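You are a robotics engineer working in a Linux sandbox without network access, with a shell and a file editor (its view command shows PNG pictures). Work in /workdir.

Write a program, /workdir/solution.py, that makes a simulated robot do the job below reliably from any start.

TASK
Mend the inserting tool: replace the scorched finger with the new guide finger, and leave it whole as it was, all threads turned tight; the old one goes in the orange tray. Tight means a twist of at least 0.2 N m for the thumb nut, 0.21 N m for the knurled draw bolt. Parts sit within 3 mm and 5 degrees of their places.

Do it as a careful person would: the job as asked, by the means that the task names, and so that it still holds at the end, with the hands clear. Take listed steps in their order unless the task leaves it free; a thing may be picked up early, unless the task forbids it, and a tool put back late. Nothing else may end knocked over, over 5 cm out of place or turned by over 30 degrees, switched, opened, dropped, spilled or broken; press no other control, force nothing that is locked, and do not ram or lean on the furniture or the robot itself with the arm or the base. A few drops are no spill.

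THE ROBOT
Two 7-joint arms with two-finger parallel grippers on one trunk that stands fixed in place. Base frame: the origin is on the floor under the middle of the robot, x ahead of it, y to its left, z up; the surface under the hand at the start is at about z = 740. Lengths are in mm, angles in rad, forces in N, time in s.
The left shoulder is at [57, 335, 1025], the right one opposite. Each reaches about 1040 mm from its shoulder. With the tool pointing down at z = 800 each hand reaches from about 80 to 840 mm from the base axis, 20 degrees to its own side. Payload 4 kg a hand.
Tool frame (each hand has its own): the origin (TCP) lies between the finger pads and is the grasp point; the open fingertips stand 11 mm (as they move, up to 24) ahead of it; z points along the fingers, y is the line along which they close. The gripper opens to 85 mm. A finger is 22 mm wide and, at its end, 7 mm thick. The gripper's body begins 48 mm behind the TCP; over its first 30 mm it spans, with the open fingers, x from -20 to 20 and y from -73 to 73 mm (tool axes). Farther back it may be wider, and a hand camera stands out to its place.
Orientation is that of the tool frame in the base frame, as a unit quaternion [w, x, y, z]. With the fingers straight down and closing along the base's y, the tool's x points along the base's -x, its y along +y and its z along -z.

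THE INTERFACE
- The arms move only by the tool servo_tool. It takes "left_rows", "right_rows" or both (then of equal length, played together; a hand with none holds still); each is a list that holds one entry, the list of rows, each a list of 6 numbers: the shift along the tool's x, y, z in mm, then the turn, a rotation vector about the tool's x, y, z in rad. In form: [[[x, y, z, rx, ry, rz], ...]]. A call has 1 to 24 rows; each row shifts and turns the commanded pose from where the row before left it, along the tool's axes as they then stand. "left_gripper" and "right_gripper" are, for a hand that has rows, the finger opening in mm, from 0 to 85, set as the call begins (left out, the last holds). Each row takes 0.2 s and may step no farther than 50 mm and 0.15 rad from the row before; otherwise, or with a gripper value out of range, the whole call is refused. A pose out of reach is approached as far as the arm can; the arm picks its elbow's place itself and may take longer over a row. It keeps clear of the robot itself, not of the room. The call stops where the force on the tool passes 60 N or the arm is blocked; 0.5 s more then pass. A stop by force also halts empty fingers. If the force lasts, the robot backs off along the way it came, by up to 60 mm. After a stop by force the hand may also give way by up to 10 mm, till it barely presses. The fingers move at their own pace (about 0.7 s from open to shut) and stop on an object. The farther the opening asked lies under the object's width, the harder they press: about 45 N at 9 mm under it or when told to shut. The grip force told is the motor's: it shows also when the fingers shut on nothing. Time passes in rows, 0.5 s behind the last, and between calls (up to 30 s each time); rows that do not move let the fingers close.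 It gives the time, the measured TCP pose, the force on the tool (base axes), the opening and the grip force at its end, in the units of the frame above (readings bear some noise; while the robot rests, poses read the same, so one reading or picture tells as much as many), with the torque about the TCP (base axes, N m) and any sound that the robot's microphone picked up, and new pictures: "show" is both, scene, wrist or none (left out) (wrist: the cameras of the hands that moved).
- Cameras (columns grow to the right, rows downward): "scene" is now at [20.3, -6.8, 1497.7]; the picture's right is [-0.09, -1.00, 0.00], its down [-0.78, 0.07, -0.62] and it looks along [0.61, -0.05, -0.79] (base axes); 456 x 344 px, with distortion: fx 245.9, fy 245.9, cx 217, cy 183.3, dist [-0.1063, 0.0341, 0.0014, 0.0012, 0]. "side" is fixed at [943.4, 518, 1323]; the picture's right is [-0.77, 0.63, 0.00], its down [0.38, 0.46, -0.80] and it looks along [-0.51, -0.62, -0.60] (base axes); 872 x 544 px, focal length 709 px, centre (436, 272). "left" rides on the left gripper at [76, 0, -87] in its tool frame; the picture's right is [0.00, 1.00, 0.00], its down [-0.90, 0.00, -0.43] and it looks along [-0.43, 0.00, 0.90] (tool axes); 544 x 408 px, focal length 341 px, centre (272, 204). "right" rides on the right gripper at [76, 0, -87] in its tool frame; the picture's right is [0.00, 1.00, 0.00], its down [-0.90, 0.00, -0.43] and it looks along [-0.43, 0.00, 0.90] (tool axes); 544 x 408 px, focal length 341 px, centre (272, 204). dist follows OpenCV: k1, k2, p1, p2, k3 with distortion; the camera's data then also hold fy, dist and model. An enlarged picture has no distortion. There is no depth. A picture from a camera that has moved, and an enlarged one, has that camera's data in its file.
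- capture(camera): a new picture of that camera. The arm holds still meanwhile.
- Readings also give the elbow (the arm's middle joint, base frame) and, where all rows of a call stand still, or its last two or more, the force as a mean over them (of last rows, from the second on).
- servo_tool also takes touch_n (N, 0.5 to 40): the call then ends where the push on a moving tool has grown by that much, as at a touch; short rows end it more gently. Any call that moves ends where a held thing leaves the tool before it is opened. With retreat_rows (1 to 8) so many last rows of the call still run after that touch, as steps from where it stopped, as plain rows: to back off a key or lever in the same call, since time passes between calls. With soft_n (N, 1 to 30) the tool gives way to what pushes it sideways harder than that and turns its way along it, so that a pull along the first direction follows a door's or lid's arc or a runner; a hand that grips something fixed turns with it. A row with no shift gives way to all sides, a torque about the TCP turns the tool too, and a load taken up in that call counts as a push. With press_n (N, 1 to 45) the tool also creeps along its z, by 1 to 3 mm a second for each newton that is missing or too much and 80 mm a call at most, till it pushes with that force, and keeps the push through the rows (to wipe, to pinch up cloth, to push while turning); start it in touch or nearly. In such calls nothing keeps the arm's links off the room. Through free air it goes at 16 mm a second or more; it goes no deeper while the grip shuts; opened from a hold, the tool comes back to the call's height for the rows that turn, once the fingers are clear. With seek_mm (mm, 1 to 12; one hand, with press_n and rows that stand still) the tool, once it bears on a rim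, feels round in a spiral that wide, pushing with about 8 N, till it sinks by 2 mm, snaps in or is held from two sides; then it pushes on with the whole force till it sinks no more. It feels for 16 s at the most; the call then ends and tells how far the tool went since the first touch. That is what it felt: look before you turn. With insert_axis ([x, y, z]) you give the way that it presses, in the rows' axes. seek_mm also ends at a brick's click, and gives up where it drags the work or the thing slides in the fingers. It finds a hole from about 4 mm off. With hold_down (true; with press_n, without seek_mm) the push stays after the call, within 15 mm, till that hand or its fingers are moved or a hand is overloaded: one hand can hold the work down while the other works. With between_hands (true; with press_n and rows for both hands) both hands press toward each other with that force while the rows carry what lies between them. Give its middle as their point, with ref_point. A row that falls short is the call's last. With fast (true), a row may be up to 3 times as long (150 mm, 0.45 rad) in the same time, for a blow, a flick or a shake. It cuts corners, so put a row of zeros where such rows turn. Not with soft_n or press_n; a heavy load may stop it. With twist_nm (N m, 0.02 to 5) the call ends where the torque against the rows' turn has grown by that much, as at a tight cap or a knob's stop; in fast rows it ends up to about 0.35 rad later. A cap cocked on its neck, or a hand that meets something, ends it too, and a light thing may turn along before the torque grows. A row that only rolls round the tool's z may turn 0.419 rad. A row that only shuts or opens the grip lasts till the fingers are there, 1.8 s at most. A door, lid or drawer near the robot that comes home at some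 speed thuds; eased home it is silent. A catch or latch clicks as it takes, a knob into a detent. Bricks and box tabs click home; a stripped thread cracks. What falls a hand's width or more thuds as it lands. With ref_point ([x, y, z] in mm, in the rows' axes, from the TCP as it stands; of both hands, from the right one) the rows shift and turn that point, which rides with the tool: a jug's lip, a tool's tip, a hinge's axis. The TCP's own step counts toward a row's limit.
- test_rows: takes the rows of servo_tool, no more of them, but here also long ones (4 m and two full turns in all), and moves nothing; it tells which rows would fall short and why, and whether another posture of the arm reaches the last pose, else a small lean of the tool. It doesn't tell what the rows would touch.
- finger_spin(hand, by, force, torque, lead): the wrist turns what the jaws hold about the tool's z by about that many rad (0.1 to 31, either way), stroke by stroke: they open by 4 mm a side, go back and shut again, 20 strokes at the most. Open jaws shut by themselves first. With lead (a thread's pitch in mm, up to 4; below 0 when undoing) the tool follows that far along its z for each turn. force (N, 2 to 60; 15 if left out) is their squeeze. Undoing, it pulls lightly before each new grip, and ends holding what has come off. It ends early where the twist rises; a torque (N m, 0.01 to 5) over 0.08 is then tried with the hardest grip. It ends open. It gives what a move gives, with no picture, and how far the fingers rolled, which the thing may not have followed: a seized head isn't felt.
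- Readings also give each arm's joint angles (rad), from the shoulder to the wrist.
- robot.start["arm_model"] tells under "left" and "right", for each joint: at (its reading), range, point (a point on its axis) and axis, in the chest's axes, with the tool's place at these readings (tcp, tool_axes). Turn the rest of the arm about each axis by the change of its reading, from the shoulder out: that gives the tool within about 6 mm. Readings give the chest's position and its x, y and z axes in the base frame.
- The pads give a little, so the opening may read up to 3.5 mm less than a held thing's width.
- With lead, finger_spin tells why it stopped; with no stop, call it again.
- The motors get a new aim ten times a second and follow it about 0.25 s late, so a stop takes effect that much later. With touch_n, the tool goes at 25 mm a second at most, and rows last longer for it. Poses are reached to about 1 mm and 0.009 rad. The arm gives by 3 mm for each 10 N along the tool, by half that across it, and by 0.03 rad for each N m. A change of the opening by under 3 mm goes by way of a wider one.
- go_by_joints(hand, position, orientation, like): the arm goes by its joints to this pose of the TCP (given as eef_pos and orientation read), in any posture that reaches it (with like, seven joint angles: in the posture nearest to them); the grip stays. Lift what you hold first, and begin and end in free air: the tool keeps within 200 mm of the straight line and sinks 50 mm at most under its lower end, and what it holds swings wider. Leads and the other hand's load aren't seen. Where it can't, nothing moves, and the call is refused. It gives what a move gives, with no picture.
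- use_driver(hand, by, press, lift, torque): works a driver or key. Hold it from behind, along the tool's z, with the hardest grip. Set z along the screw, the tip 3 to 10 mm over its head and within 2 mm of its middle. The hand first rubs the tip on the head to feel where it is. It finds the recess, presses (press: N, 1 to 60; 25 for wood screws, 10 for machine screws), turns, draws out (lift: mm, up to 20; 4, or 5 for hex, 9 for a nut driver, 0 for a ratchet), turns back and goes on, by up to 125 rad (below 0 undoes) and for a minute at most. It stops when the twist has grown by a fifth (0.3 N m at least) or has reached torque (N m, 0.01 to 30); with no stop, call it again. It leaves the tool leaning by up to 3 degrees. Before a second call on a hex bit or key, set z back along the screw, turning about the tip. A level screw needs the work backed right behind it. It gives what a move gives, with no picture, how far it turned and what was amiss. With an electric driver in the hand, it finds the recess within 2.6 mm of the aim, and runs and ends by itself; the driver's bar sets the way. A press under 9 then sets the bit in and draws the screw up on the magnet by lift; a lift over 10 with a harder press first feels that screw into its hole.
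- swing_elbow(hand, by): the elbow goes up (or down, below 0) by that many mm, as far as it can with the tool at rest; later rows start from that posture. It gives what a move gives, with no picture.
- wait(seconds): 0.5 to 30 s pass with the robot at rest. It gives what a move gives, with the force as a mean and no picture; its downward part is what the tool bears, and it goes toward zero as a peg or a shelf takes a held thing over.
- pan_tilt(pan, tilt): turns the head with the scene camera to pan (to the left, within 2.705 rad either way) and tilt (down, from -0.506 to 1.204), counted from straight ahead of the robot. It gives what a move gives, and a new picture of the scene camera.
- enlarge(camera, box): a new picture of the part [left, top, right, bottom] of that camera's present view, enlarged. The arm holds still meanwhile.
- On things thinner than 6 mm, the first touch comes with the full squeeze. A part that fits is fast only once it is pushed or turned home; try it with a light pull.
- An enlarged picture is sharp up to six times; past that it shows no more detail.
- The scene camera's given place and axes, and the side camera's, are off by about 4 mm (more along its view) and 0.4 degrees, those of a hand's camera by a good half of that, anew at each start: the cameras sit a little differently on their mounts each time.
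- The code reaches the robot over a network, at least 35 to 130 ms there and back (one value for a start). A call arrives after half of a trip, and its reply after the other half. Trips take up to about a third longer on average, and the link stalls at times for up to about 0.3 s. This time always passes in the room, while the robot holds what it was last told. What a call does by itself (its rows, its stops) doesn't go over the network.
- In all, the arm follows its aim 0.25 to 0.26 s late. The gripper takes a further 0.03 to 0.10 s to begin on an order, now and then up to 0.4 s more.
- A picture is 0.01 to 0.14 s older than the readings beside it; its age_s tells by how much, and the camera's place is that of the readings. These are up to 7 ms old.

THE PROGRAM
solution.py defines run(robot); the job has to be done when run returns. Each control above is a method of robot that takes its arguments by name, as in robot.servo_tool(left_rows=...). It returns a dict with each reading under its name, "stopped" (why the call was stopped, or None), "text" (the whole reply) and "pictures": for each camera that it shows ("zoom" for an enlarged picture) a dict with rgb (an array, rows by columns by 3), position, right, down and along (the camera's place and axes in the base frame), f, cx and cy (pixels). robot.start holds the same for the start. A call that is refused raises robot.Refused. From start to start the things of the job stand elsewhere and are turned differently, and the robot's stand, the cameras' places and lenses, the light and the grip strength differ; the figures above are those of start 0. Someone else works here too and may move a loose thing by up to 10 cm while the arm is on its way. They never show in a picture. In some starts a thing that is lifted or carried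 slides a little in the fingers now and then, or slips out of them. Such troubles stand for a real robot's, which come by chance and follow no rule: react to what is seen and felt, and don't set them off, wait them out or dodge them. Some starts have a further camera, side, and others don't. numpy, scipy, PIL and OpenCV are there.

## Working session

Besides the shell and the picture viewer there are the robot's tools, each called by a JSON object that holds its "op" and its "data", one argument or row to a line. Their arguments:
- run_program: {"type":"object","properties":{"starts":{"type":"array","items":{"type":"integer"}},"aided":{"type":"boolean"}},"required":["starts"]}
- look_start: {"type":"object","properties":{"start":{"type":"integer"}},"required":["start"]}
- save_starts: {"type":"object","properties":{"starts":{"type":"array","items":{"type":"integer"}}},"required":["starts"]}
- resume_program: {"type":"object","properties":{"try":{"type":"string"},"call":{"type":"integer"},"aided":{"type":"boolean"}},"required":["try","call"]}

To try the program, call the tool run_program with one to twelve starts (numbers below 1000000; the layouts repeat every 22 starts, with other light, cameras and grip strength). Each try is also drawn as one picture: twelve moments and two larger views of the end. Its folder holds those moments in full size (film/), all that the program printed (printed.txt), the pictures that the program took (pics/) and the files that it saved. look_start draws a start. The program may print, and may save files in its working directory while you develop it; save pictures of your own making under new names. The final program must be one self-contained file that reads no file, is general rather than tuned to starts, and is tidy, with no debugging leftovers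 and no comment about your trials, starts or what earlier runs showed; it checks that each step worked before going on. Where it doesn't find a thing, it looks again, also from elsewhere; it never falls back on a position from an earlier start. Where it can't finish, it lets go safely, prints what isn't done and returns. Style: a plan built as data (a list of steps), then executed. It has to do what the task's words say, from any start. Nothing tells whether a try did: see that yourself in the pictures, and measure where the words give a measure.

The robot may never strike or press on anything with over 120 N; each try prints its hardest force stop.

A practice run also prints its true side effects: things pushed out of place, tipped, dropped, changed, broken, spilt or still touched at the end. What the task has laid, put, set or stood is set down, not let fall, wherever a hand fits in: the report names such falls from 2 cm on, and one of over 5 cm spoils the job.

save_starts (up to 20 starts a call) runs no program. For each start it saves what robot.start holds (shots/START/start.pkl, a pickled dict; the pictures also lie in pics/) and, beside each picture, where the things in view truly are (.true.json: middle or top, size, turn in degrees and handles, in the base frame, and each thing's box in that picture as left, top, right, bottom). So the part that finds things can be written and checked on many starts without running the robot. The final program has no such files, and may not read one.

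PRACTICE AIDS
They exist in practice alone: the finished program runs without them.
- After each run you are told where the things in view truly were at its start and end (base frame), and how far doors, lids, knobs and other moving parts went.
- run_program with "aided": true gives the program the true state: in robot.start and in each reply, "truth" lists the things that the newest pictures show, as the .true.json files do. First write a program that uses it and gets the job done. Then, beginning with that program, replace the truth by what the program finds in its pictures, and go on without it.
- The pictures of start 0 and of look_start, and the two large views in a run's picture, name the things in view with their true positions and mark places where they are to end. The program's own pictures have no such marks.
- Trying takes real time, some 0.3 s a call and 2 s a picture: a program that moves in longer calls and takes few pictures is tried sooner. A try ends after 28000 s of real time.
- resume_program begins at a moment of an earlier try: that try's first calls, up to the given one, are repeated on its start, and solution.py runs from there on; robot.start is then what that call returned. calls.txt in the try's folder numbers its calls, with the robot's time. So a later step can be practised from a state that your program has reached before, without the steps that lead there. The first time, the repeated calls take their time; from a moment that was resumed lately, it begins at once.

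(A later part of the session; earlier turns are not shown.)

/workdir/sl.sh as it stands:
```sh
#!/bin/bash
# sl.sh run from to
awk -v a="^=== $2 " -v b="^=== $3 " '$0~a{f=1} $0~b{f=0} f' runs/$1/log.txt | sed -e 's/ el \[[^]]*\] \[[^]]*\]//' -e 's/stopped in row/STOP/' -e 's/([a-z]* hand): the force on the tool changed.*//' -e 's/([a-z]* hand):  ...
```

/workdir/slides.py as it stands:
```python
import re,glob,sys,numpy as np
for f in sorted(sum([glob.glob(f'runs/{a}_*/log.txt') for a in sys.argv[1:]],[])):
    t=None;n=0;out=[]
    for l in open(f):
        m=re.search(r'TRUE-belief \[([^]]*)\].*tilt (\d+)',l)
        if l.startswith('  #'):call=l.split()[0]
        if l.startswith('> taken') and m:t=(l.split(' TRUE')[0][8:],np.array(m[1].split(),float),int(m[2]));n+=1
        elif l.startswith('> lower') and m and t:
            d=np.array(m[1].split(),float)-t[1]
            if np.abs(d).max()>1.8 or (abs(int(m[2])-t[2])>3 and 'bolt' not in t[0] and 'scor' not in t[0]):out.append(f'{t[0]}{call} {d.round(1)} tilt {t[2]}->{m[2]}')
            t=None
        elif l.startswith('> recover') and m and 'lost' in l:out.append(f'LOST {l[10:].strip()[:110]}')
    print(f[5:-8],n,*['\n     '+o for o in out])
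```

View /workdir/start0/pics/000_side.png

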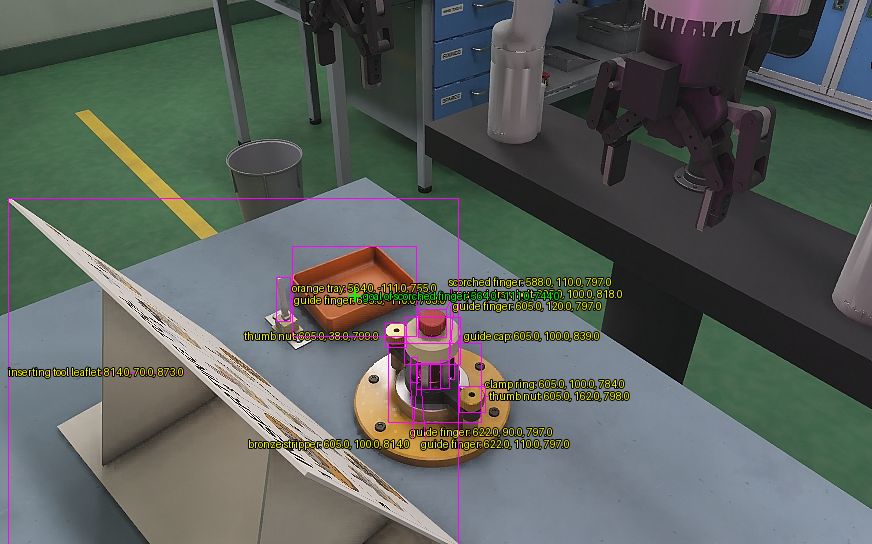

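```bash
cd /workdir && ./sl.sh 032_start61 2 5 200 | tail -32; echo ......; ./sl.sh 032_start59 4 5 200; ./sl.sh 032_start59 20 22 200 | head -60
```

```text
=== 3 set_aside ['draw bolt'] call 52 t=123.8
> choose draw bolt cost 5.0 left gripyaw 330 tilt 55 off [ 12.8  -7.4 100.3] to [564.4 261.  742.6] yaw -13 tilt 82 posture [204.1   1.3  -0.8] [202.4   0.9   2. ] 0.2s
  #53 capture side None
> take draw bolt tool TRUE-belief [ 1.   0.6 -0.6] at [455.0, 150.0, 822.0] yaw 54.0 (belief 90) tilt 0
  #54 [126.6] l rows=9 gripp=42.0: [460.6 162.  910.1] lean [-23.5 -40.8] y60 F [-0.1 -0.1  0.2] T 0.04 op 42.0 0 j7 -0.3
  #55 [127.6] l rows=2: [461.9 161.8 909.1] lean [-23.5 -40.8] y60 F [-0.4  0.3 -0.6] T 0.04 op 42.0 0 j7 -0.3
  #56 [129.7] l rows=7 touch=5: [461.5 161.3 875.2] lean [-23.5 -40.8] y60 F [-0.9  0.2  0.3] T 0.0 op 42.0 0 j7 -0.3
  #57 [130.7] l rows=2: [461.2 162.4 875.1] lean [-23.6 -40.7] y60 F [-0.5  0.2  0.2] T 0.0 op 42.0 0 j7 -0.3
  #58 [131.7] l rows=1 gripp=0.0: [461.8 161.9 875.2] lean [-23.5 -40.8] y59 F [ 1.6 -0.8  0.3] T 0.02 op 27.5 48 j7 -0.3
  #59 [132.8] l rows=18 touch=8: [461.8 161.9 875.2] lean [-23.5 -40.8] y60 F [ 0.3 -0.4  0.5] T 0.01 op 27.5 47 j7 -0.3 STOP 3 
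  #60 [134.1] l rows=18 touch=14: [461.7 161.7 875. ] lean [-23.5 -40.9] y59 F [ 0.8 -0.6 -1.8] T 0.04 op 27.5 48 j7 -0.3 STOP 3 
Traceback (most recent call last):
  File "solution.py", line 1534, in run
    try:getattr(w,skill)(*names)
        ~~~~~~~~~~~~~~~~^^^^^^^^
  File "solution.py", line 1345, in set_aside
    self.persist(thing, attempt)
    ~~~~~~~~~~~~^^^^^^^^^^^^^^^^
  File "solution.py", line 1187, in persist
    if attempt():
       ~~~~~~~^^
  File "solution.py", line 1340, in attempt
    self.take(thing, self.choose(thing, self.table_goals(thing), [self.arm]).grip)
    ~~~~~~~~~^^^^^^^^^^^^^^^^^^^^^^^^^^^^^^^^^^^^^^^^^^^^^^^^^^^^^^^^^^^^^^^^^^^^^
  File "solution.py", line 1502, in g
    t=time.time();r=f(*a,**k)
                    ~^^^^^^^^
  File "solution.py", line 1069, in take
    raise Trouble(f"the {thing.name} does not come free")
<run_path>.Trouble: the draw bolt does not come free

!! FAILED step 3 set_aside ['draw bolt'] call 60: Trouble the draw bolt does not come free
......
=== 4 set_aside ['guide cap'] call 65 t=144.0
> choose guide cap cost 2.6 left gripyaw 225 tilt 5 off [-0.8 -0.8 23.9] to [485.1 334.4 739.5] yaw 90 tilt 0 posture [255.9   1.   -0. ] [287.7   0.7   0.2] 1.8s
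  #66 capture side None
> take guide cap tool TRUE-belief [ 0.6 -0.8  0.3] at [455.0, 150.0, 839.0] yaw -90.0 (belief 90) tilt 0
  #67 [147.3] l rows=2: [446.3   0.1 879.5] lean [-22.8 -13.3] y-150 F [0.2 0.1 0. ] T 0.0 op 42.4 0 j7 2.3
  #68 [151.1] l rows=16 gripp=72.0: [456.3 149.9 888.1] lean [-3.7  3.7] y-45 F [ 0.   0.  -0.2] T 0.0 op 72.2 0 j7 0.6
  #69 [152.1] l rows=2: [455.2 150.1 888.1] lean [-3.6  3.7] y-45 F [0.2 0.4 0.1] T -0.01 op 72.2 0 j7 0.6
  #70 [154.2] l rows=8 touch=5: [455.5 147.7 851.1] lean [-3.8  3.8] y-45 F [0.5 0.4 0.1] T 0.01 op 72.2 0 j7 0.6
  #71 [155.2] l rows=2: [455.8 149.6 851.6] lean [-3.6  3.7] y-45 F [0.1 0.1 0.8] T 0.01 op 72.2 0 j7 0.6
  #72 [156.1] l rows=2: [455.  150.9 852.9] lean [-3.7  3.3] y-45 F [-0.5 -0.3  0.8] T 0.02 op 72.2 0 j7 0.7
  #73 [157.8] l rows=1 gripp=0.0: [454.9 150.9 852. ] lean [-3.7  3.3] y-45 F [0.1 0.  0.1] T 0.0 op 56.0 44 j7 0.7
  #74 [159.8] l rows=7 touch=8: [454.1 151.7 886.8] lean [-3.5  3.7] y-45 F [-0.1  0.3 -0.9] T -0.01 op 56.0 45 j7 0.6
> taken guide cap TRUE-belief [0.1 0.1 0.5] at [454.0, 152.0, 874.0] yaw -90.0 (belief 90) tilt 1
> choose guide cap cost 2.2 left gripyaw 225 tilt 5 off [-0.2 -0.2 24. ] to [485.1 334.4 739.5] yaw 90 tilt 0 posture [246.3   1.1  -0. ] [288.    0.7   0.2] 0.1s
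  #75 [162.8] l rows=11: [485.2 335.7 796. ] lean [-3.5  3.5] y-45 F [-0.2  0.3 -0.7] T 0.04 op 56.0 45 j7 1.1
  #76 capture left None
> lower TRUE-belief [0.  0.1 1.3] at [485.0, 336.0, 784.0] yaw -91.0 (belief 90) tilt 0
  #77 [164.8] l rows=7 touch=3: [485.6 335.7 768.9] lean [-3.6  3.5] y-45 F [-0.3 -0.8  0.2] T 0.0 op 56.0 45 j7 1.1
  #78 [166.4] l rows=7 touch=3: [485.9 334.7 763.3] lean [-3.5  3.5] y-45 F [ 0.1 -0.4  0.9] T 0.02 op 56.0 45 j7 1.1 STOP 6 
> height -0.2
  #79 [167.4] l rows=1 gripp=72.0: [485.9 334.7 763.3] lean [-3.5  3.5] y-45 F [ 0.1 -0.1  0.4] T -0.02 op 72.1 0 j7 1.1
  #80 [168.6] l rows=3: [484.7 334.1 800.4] lean [-3.5  3.3] y-45 F [ 0.3 -0.8  0. ] T -0.01 op 72.1 0 j7 1.1
> released guide cap TRUE-belief [ 0.3 -0.9 -0.2] at [486.0, 334.0, 750.0] yaw -91.0 (belief 90) tilt 0
=== 20 fit ['guide cap'] call 475 t=909.6
> choose guide cap cost 0.9 left gripyaw 225 tilt 5 off [-0.8 -0.8 23.9] to [454.4 150.8 828. ] yaw 90 tilt 0 posture [287.1   0.7   0.2] [255.9   1.   -0. ] 1.2s
  #476 [912.5] l rows=6 gripp=85.0: [480.4 347.7 889.1] lean [0.1 0.2] y-80 F [-0.6  0.   0.6] T 0.0 op 85.0 0 j7 1.9
  #477 capture left None
> fit ['CAP'] score 0.96 support 0.82 [485.1 335.  739.5] moved [-0.6  0.1  0. ]
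> fit ['CAP'] score 0.96 support 0.85 [485.2 334.9 739.5] moved [-3.1  0.1  0. ]
> fit ['CAP'] score 0.96 support 0.83 [485.1 335.  739.5] moved [-0.6 -2.4  0. ]
> fit ['CAP'] score 0.96 support 0.84 [485.2 335.  739.5] moved [1.9 0.1 0. ]
> fit ['CAP'] score 0.96 support 0.85 [485.2 335.  739.5] moved [-0.6  2.6  0. ]
> located guide cap [485.2 334.9 739.5] TRUE-belief [ 0.8 -0.9 -0.2] at [486.0, 334.0, 750.0] yaw -91.0 (belief 90) tilt 0
> choose guide cap cost 0.9 left gripyaw 225 tilt 5 off [-0.8 -0.8 23.9] to [454.4 150.8 828. ] yaw 90 tilt 0 posture [287.6   0.7   0.2] [255.9   1.   -0. ] 1.0s
  #478 capture side None
> take guide cap table TRUE-belief [ 0.8 -0.9 -0.2] at [486.0, 334.0, 750.0] yaw -91.0 (belief 90) tilt 0
  #479 [915.5] l rows=6 gripp=72.0: [484.6 333.7 797.8] lean [-3.4  3.8] y-45 F [-0.5  0.1  0. ] T -0.03 op 72.2 0 j7 1.4
  #480 [916.4] l rows=2: [486.5 334.7 798.8] lean [-3.3  3.7] y-45 F [-0.6 -0.1  0.7] T -0.02 op 72.2 0 j7 1.4
  #481 [918.8] l rows=8 touch=5: [486.9 333.5 763.8] lean [-3.5  3.4] y-45 F [-0.3  1.1  0.3] T 0.0 op 72.2 0 j7 1.4
  #482 [919.7] l rows=2: [486.  333.3 763.8] lean [-3.5  3.3] y-45 F [ 0.1 -0.2  0.8] T 0.01 op 72.2 0 j7 1.4
  #483 [920.7] l rows=2: [486.2 334.2 763.8] lean [-3.5  3.3] y-45 F [ 0.7 -1.1  0. ] T -0.01 op 72.2 0 j7 1.4
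  #484 [922.4] l rows=1 gripp=0.0: [486.2 334.2 763.8] lean [-3.5  3.3] y-45 F [-0.1  0.  -0.1] T 0.01 op 55.7 45 j7 1.4
  #485 [923.5] l rows=3 touch=8: [486.9 335.7 777.8] lean [-3.4  3.8] y-45 F [-0.7  0.5 -0.6] T -0.01 op 55.7 44 j7 1.4
> taken guide cap TRUE-belief [ 1.  -0.7 -0.2] at [487.0, 336.0, 764.0] yaw -91.0 (belief 90) tilt 0
  #486 [925.2] l rows=4: [485.7 334.8 853. ] lean [-3.4  3.8] y-45 F [-0.5  0.5 -0.4] T 0.0 op 55.7 34 j7 1.3
  #487 [927.5] l rows=9: [455.8 150.6 885.5] lean [-3.8  3.6] y-45 F [0.5 3.6 2.3] T -0.01 op 55.7 44 j7 0.9
  #488 [928.5] l rows=2: [455.7 150.3 885.4] lean [-3.8  3.6] y-45 F [0.6 3.2 0. ] T -0.01 op 55.7 44 j7 0.9
> lower TRUE-belief [-1.7  0.8 -7.8] at [453.0, 152.0, 864.0] yaw -96.0 (belief 90) tilt 33
  #489 [929.9] l rows=7 touch=4: [456.1 149.7 879.3] lean [-3.8  3.3] y-45 F [0.2 0.1 0.1] T 0.03 op 55.7 43 j7 0.9 STOP 4 
> height 27.0
  #490 [930.6] l rows=1: [455.7 148.8 881.4] lean [-3.3  3.4] y-45 F [0.6 0.6 0.6] T -0.01 op 55.7 44 j7 0.9
  #491 [931.4] l rows=1 touch=8: [457.1 150.8 881.3] lean [-3.4  3.3] y-45 F [ 0.2  0.8 -0.3] T 0.03 op 55.7 43 j7 0.9
> lower TRUE-belief [-1.2  1.4 -7.7] at [455.0, 153.0, 860.0] yaw -96.0 (belief 90) tilt 32
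  #492 [932.7] l rows=6 touch=7: [456.8 152.6 875.4] lean [-3.4  3.4] y-45 F [0.5 1.  0.7] T -0.01 op 55.7 43 j7 0.9 STOP 4 
> height 23.1
  #493 [933.6] l rows=1: [456.4 151.2 878.4] lean [-3.9  3.8] y-45 F [-0.2 -1.3 -0.6] T 0.02 op 55.7 43 j7 0.9
  #494 [934.4] l rows=1 touch=8: [455.  153.5 879.1] lean [-3.4  3.3] y-45 F [-0.5 -0.2 -1. ] T -0.02 op 55.7 44 j7 0.9
> lower TRUE-belief [-1.1  0.7 -7.5] at [453.0, 155.0, 858.0] yaw -95.0 (belief 90) tilt 28
  #495 [935.6] l rows=5 touch=7: [456.1 153.3 875. ] lean [-3.1  3.3] y-45 F [ 0.  -0.1  0.5] T -0.02 op 55.7 42 j7 0.9 STOP 3 
> height 22.7
  #496 [936.4] l rows=1: [454.8 153.3 878.2] lean [-3.8  3.8] y-45 F [-1.   0.6 -1.3] T -0.01 op 55.7 44 j7 0.9
  #497 [937.2] l rows=1 touch=8: [454.8 151.8 877.9] lean [-3.8  3.6] y-45 F [-0.1  1.  -0.6] T 0.0 op 55.7 43 j7 0.9
> lower TRUE-belief [-0.8  1.3 -7.3] at [453.0, 154.0, 857.0] yaw -95.0 (belief 90) tilt 28
  #498 [938.4] l rows=5 touch=7: [456.8 152.  874.9] lean [-3.7  3.5] y-45 F [0.4 1.8 2. ] T 0.02 op 55.7 43 j7 0.9 STOP 3 
> height 22.0
  #499 [939.1] l rows=1: [454.9 150.7 878. ] lean [-3.8  3.4] y-45 F [0.8 1.2 0.1] T 0.01 op 55.7 44 j7 0.9
  #500 [939.9] l rows=1 touch=8: [455.9 151.6 878.1] lean [-3.8  3.4] y-45 F [ 0.2  0.  -1. ] T 0.01 op 55.7 43 j7 0.9
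> lower TRUE-belief [-0.9  1.5 -7.5] at [454.0, 154.0, 857.0] yaw -95.0 (belief 90) tilt 28
  #501 [941.1] l rows=5 touch=7: [456.9 151.8 875.1] lean [-3.9  3.5] y-45 F [-1.5  1.4  1.7] T -0.01 op 55.7 43 j7 0.9 STOP 3 
> height 22.3
  #502 [941.9] l rows=1: [455.6 151.7 877.4] lean [-3.4  3.4] y-45 F [-0.5  0.  -0.6] T 0.03 op 55.7 43 j7 0.9
  #503 [942.6] l rows=1 touch=8: [458.3 152.1 877.5] lean [-3.5  3.4] y-45 F [-0.7  0.2 -0.3] T 0.0 op 55.7 44 j7 0.9
> lower TRUE-belief [-1.4  1.  -7.9] at [456.0, 154.0, 856.0] yaw -94.0 (belief 90) tilt 27
  #504 [943.8] l rows=5 touch=7: [457.4 153.5 873.2] lean [-3.5  3.4] y-45 F [-1.6  2.   1. ] T 0.0 op 55.7 43 j7 0.9 STOP 3 
> height 20.6
  #505 [944.5] l rows=1: [457.3 152.3 876.7] lean [-3.4  3.2] y-45 F [-1.2  0.2 -0.1] T 0.02 op 55.7 43 j7 0.9
  #506 [945.3] l rows=1 touch=8: [458.1 153.1 877. ] lean [-3.2  3.3] y-45 F [-0.8  1.2  0.1] T 0.02 op 55.7 43 j7 0.9
> lower TRUE-belief [-0.3  1.  -8.4] at [457.0, 155.0, 855.0] yaw -95.0 (belief 90) tilt 27
  #507 [946.5] l rows=5 touch=7: [457.6 154.6 872.8] lean [-3.6  3.6] y-45 F [-2.1  1.   1.9] T -0.03 op 55.7 43 j7 0.9 STOP 3 
> height 20.0
  #508 [947.2] l rows=1: [458.4 153.3 876.3] lean [-3.6  3.6] y-45 F [-0.6  0.7 -0.4] T 0.0 op 55.7 42 j7 0.9
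  #509 [948.0] l rows=1 touch=8: [455.8 153.2 876.2] lean [-3.6  3.6] y-45 F [-0.5 -0.4 -0.4] T -0.01 op 55.7 43 j7 0.9
> lower TRUE-belief [-0.9  0.9 -7.6] at [454.0, 155.0, 855.0] yaw -94.0 (belief 90) tilt 26
```

```bash
cd /workdir && ./sl.sh 032_start61 2 3 200 | tail -22; ./sl.sh 032_start44 2 4 200 | tail -32; python3 slides.py 031 032 2>&1 | tail -40
```

```text
  #33 [81.0] l rows=1 gripp=42.0: [453.8 148.8 878.9] lean [ 0.1 -0.2] y85 F [ 0.2  0.7 -0.3] T 0.02 op 42.2 0 j7 -1.0
  #34 [85.5] l rows=14: [453.5 148.3 879.2] lean [-0.1  0.1] y-180 F [-0.1 -0.2  0.2] T -0.02 op 42.2 0 j7 1.8
  #35 [86.5] l rows=2: [453.4 149.3 878.2] lean [-0.1  0.1] y-179 F [ 0.1 -0.2  0.3] T 0.0 op 42.2 0 j7 1.8
  #36 [87.7] l rows=1 gripp=0.0: [453.4 150.  878.4] lean [-0.1  0.2] y-179 F [-0.1  1.1  0.3] T 0.03 op 28.1 48 j7 1.8
  #37 [91.9] l rows=13: [455.1 151.5 879.3] lean [ 0.3 -0. ] y85 F [0.3 4.4 0.2] T 0.01 op 28.1 48 j7 -1.0
  #38 [93.2] l rows=3 touch=6: [455.1 151.5 879.3] lean [ 0.3 -0. ] y85 F [ 0.   2.6 -0.9] T 0.03 op 28.1 48 j7 -1.0 STOP 3 
  #39 [94.1] l rows=1 gripp=42.0: [453.4 149.4 879.5] lean [-0.2  0. ] y85 F [-0.2  1.1 -0.4] T -0.02 op 42.2 0 j7 -1.0
  #40 [98.5] l rows=14: [453.7 148.8 877.7] lean [ 0.  -0.1] y-179 F [-0.5 -0.2 -0.3] T 0.02 op 42.2 0 j7 1.8
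  #41 [99.7] l rows=1 gripp=0.0: [453.7 149.8 877.9] lean [-0.   0.1] y-179 F [-0.5  1.7  0.6] T 0.0 op 27.7 48 j7 1.8
  #42 [104.0] l rows=13: [455.1 151.3 879. ] lean [0.3 0.2] y84 F [-1.1  7.   0.7] T 0.01 op 27.7 47 j7 -1.0
  #43 [105.4] l rows=3 touch=6: [455.  151.2 879. ] lean [0.3 0.4] y85 F [-0.7  5.4  0. ] T -0.01 op 27.7 48 j7 -1.0 STOP 3 
  #44 [107.2] l rows=1 gripp=42.0: [455.3 151.1 879.3] lean [0.4 0.4] y85 F [-0.5  0.7 -1.3] T 0.01 op 42.2 0 j7 -1.1
  #45 [111.7] l rows=14: [451.6 147.6 878.1] lean [-0.8 -0.3] y180 F [ 0.3 -0.5 -0.2] T 0.02 op 42.2 0 j7 1.8
  #46 [112.7] l rows=2: [454.2 148.9 878.3] lean [-0.3 -0.3] y-179 F [0.3 0.2 0. ] T -0.03 op 42.2 0 j7 1.8
  #47 [113.9] l rows=1 gripp=0.0: [454.2 150.2 878.4] lean [-0.3 -0.1] y-179 F [0.1 1.9 0.3] T 0.0 op 27.6 48 j7 1.8
  #48 [118.1] l rows=13: [455.2 150.3 880.3] lean [0.  0.3] y84 F [-1.6  6.4  0.6] T -0.03 op 27.6 48 j7 -1.0
  #49 [119.3] l rows=3 touch=6: [455. 149. 885.] lean [0.  0.3] y84 F [ 0.3  3.1 -0.6] T -0.03 op 27.6 48 j7 -1.0
> lower 
  #50 [120.7] l rows=6 touch=3: [455.1 150.  879. ] lean [-0.4  0.4] y85 F [-0.2  3.7 -4.3] T -0.03 op 27.6 48 j7 -1.0 STOP 4 
> height -0.0
  #51 [122.6] l rows=1 gripp=42.0: [455.2 149.9 879.1] lean [-0.3  0.3] y85 F [ 0.1  0.3 -0. ] T -0.02 op 42.0 0 j7 -1.0
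  #52 [123.8] l rows=3: [454.7 148.6 915.2] lean [-0.2 -0.1] y84 F [ 0.7  0.6 -0.3] T -0.02 op 42.0 0 j7 -1.0
  #46 [112.5] l rows=2: [604.2  99.5 878. ] lean [-0.   0.2] y-169 F [0.  1.1 0. ] T -0.03 op 41.9 0 j7 2.0
  #47 [113.7] l rows=1 gripp=0.0: [604.1  99.8 878.1] lean [-0.   0.3] y-169 F [-0.2  0.7  0.5] T 0.03 op 27.8 44 j7 2.0
  #48 [118.4] l rows=13: [604.8 100.5 878.8] lean [-0.2 -0. ] y96 F [ 2.   3.7 -0.2] T 0.0 op 27.8 44 j7 -1.6
  #49 [119.5] l rows=3 touch=6: [604.5  99.6 883.3] lean [0.1 0.2] y95 F [ 0.3  2.7 -1.9] T 0.01 op 27.8 44 j7 -1.6
> lower 
  #50 [121.1] l rows=6 touch=3: [604.5 100.4 878.5] lean [-0.   0.2] y95 F [1.9 1.3 1.2] T 0.02 op 27.8 44 j7 -1.5 STOP 5 
> height -0.7
  #51 [122.1] l rows=1 gripp=42.0: [604.2  99.7 878.3] lean [-0.   0.2] y95 F [ 0.4 -0.1  0.1] T 0.02 op 41.8 0 j7 -1.5
  #52 [123.4] l rows=3: [603.9 100.3 914. ] lean [0. 0.] y95 F [0.4 0.  0.4] T 0.0 op 41.8 0 j7 -1.6
=== 3 set_aside ['draw bolt'] call 52 t=123.4
> choose draw bolt cost 4.7 left gripyaw 165 tilt 55 off [ 14.2  -3.8 100.3] to [461.1 172.5 742.3] yaw -56 tilt 82 posture [121.8   1.3   2.1] [211.2   0.9  -1. ] 0.5s
  #53 capture side None
> take draw bolt tool TRUE-belief [ 0.8  0.2 -0.2] at [605.0, 100.0, 822.0] yaw 53.0 (belief 90) tilt 0
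  #54 [124.9] l rows=1: [603.7  99.4 924.1] lean [0. 0.] y95 F [-0.3  0.2 -0.3] T 0.0 op 41.8 0 j7 -1.6
  #55 [130.7] l rows=24 gripp=42.0: [607.5 112.3 923.8] lean [-11.1 -41.9] y-73 F [-0.5  0.  -0.2] T -0.02 op 41.8 0 j7 1.8
  #56 [132.3] l rows=5 gripp=42.0: [608.8 114.1 908.6] lean [-12.2 -45.5] y-104 F [0.6 0.2 0.9] T 0.03 op 41.8 0 j7 2.2
  #57 [133.2] l rows=2: [607.7 113.9 908.9] lean [-12.3 -45.5] y-105 F [ 1.1 -0.5 -0.2] T 0.02 op 41.8 0 j7 2.2
  #58 [135.2] l rows=7 touch=5: [607.4 113.8 874.4] lean [-12.  -45.5] y-105 F [-0.6 -0.1 -0.7] T 0.0 op 41.8 0 j7 2.3
  #59 [136.4] l rows=1 gripp=0.0: [608.3 113.4 874.6] lean [-11.8 -45.5] y-105 F [ 1.5 -0.3 -0.2] T 0.04 op 27.7 44 j7 2.3
  #60 [140.5] l rows=18 touch=8: [607.4 113.5 962.9] lean [-11.9 -45.4] y-105 F [ 0.4  0.  -0.6] T -0.01 op 27.7 44 j7 2.1
> taken draw bolt TRUE-belief [0.1 0.2 0.5] at [604.0, 100.0, 911.0] yaw 52.0 (belief 90) tilt 0
> choose draw bolt cost 2.1 left gripyaw 165 tilt 55 off [ 13.7  -3.5 100.9] to [483.5 230.1 742.3] yaw -86 tilt 82 posture [111.9   1.4   2. ] [102.5   1.4  -0.6] 0.1s
  #61 [146.6] l rows=24: [568.  278.4 804.3] lean [-22.9 -13.5] y30 F [ 0.1  0.5 -0.5] T 0.0 op 27.7 44 j7 -0.1
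  #62 [147.3] l rows=1: [567.8 278.2 804. ] lean [-22.9 -13.4] y30 F [ 0.4 -0.1 -1. ] T 0.04 op 27.7 44 j7 -0.1
  #63 capture left None
> lower TRUE-belief [ 0.6 -0.2  0.8] at [525.0, 253.0, 784.0] yaw 136.0 (belief -86) tilt 83
  #64 [149.4] l rows=7 touch=3: [568.5 279.2 775.3] lean [-22.9 -13.4] y30 F [-0.6 -0.5 -0.6] T -0.03 op 27.7 44 j7 -0.1
  #65 [150.9] l rows=7 touch=3: [568.7 279.1 769.8] lean [-22.9 -13.4] y30 F [0.2 0.7 1.3] T -0.01 op 27.7 44 j7 -0.1 STOP 5 
> height 0.3
  #66 [151.9] l rows=1 gripp=42.0: [568.7 279.1 769.8] lean [-22.9 -13.4] y30 F [-0.1 -0.4 -0.5] T 0.0 op 42.7 0 j7 -0.1
  #67 [153.1] l rows=3: [568.9 278.9 805.3] lean [-22.8 -13.3] y30 F [0.4 0.5 0.8] T -0.03 op 42.7 0 j7 -0.1
> released draw bolt TRUE-belief [-1.2  1.9  0.4] at [524.0, 256.0, 749.0] yaw 132.0 (belief -86) tilt 82
     scorched finger#233 [-0.7 -1.9  1.3] tilt 0->62 
     second nut#275 [-2.5  1.   0.1] tilt 0->0
031_start26 3 
     stripper#100 [ 0.2 -0.4 -3.5] tilt 0->0 
     LOST first nut lost TRUE-belief [-17.9   4.7 -33.6] at [594.0, -43.0, 750.0] yaw -32.0 (belief -45) tilt 3
031_start27 4 
     LOST clamp ring lost TRUE-belief [  1.5   0.3 -51. ] at [711.0, 67.0, 785.0] yaw -135.0 (belief 45) tilt 2
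031_start29 12
031_start41 12 
     new finger#242 [-1.9 -0.5 -0.6] tilt 0->0
031_start42 6
031_start43 7
032_start44 12
032_start45 12
032_start47 12 
     draw bolt#487 [ 1.3  2.6 -2.3] tilt 82->1
032_start48 12 
     new finger#240 [0.2 2.3 0.6] tilt 0->0 
     draw bolt#471 [ 2.   0.4 -0.9] tilt 82->1
032_start50 12 
     LOST clamp ring lost TRUE-belief [ -0.3   2.  -40.7] at [505.0, 99.0, 784.0] yaw -90.0 (belief 90) tilt 0 
     second nut#296 [ 0.9 -2.  -0.2] tilt 0->0 
     first nut#366 [ 0.1 -3.   0.6] tilt 0->0
032_start52 8 
     draw bolt#64 [ 0.9 -2.  -2.2] tilt 0->82 
     LOST second nut lost TRUE-belief [-47.2 141.5 -68.7] at [559.0, 203.0, 748.0] yaw -134.0 (belief -178) tilt 180
032_start53 13 
     first nut#357 [-0.4  2.  -0.3] tilt 1->1 
     draw bolt#474 [ 3.2  1.3 -2.2] tilt 83->2
032_start57 12 
     scorched finger#242 [ 0.   2.1 -0.8] tilt 0->62
032_start59 17 
     LOST clamp ring lost TRUE-belief [-10.3  17.1 -89.5] at [458.0, 535.0, 746.0] yaw 30.0 (belief -150) tilt 0 
     LOST clamp ring lost TRUE-belief [ -2.6   3.9 -91.1] at [454.0, 539.0, 746.0] yaw 27.0 (belief -150) tilt 0 
     guide cap#488 [-2.7  1.5 -7.6] tilt 0->33
032_start61 0
032_start64 11 
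     second nut#292 [ 0.3  2.1 -0.3] tilt 0->0
032_start65 12 
     draw bolt#465 [-0.9  5.2 -3.3] tilt 82->2
```

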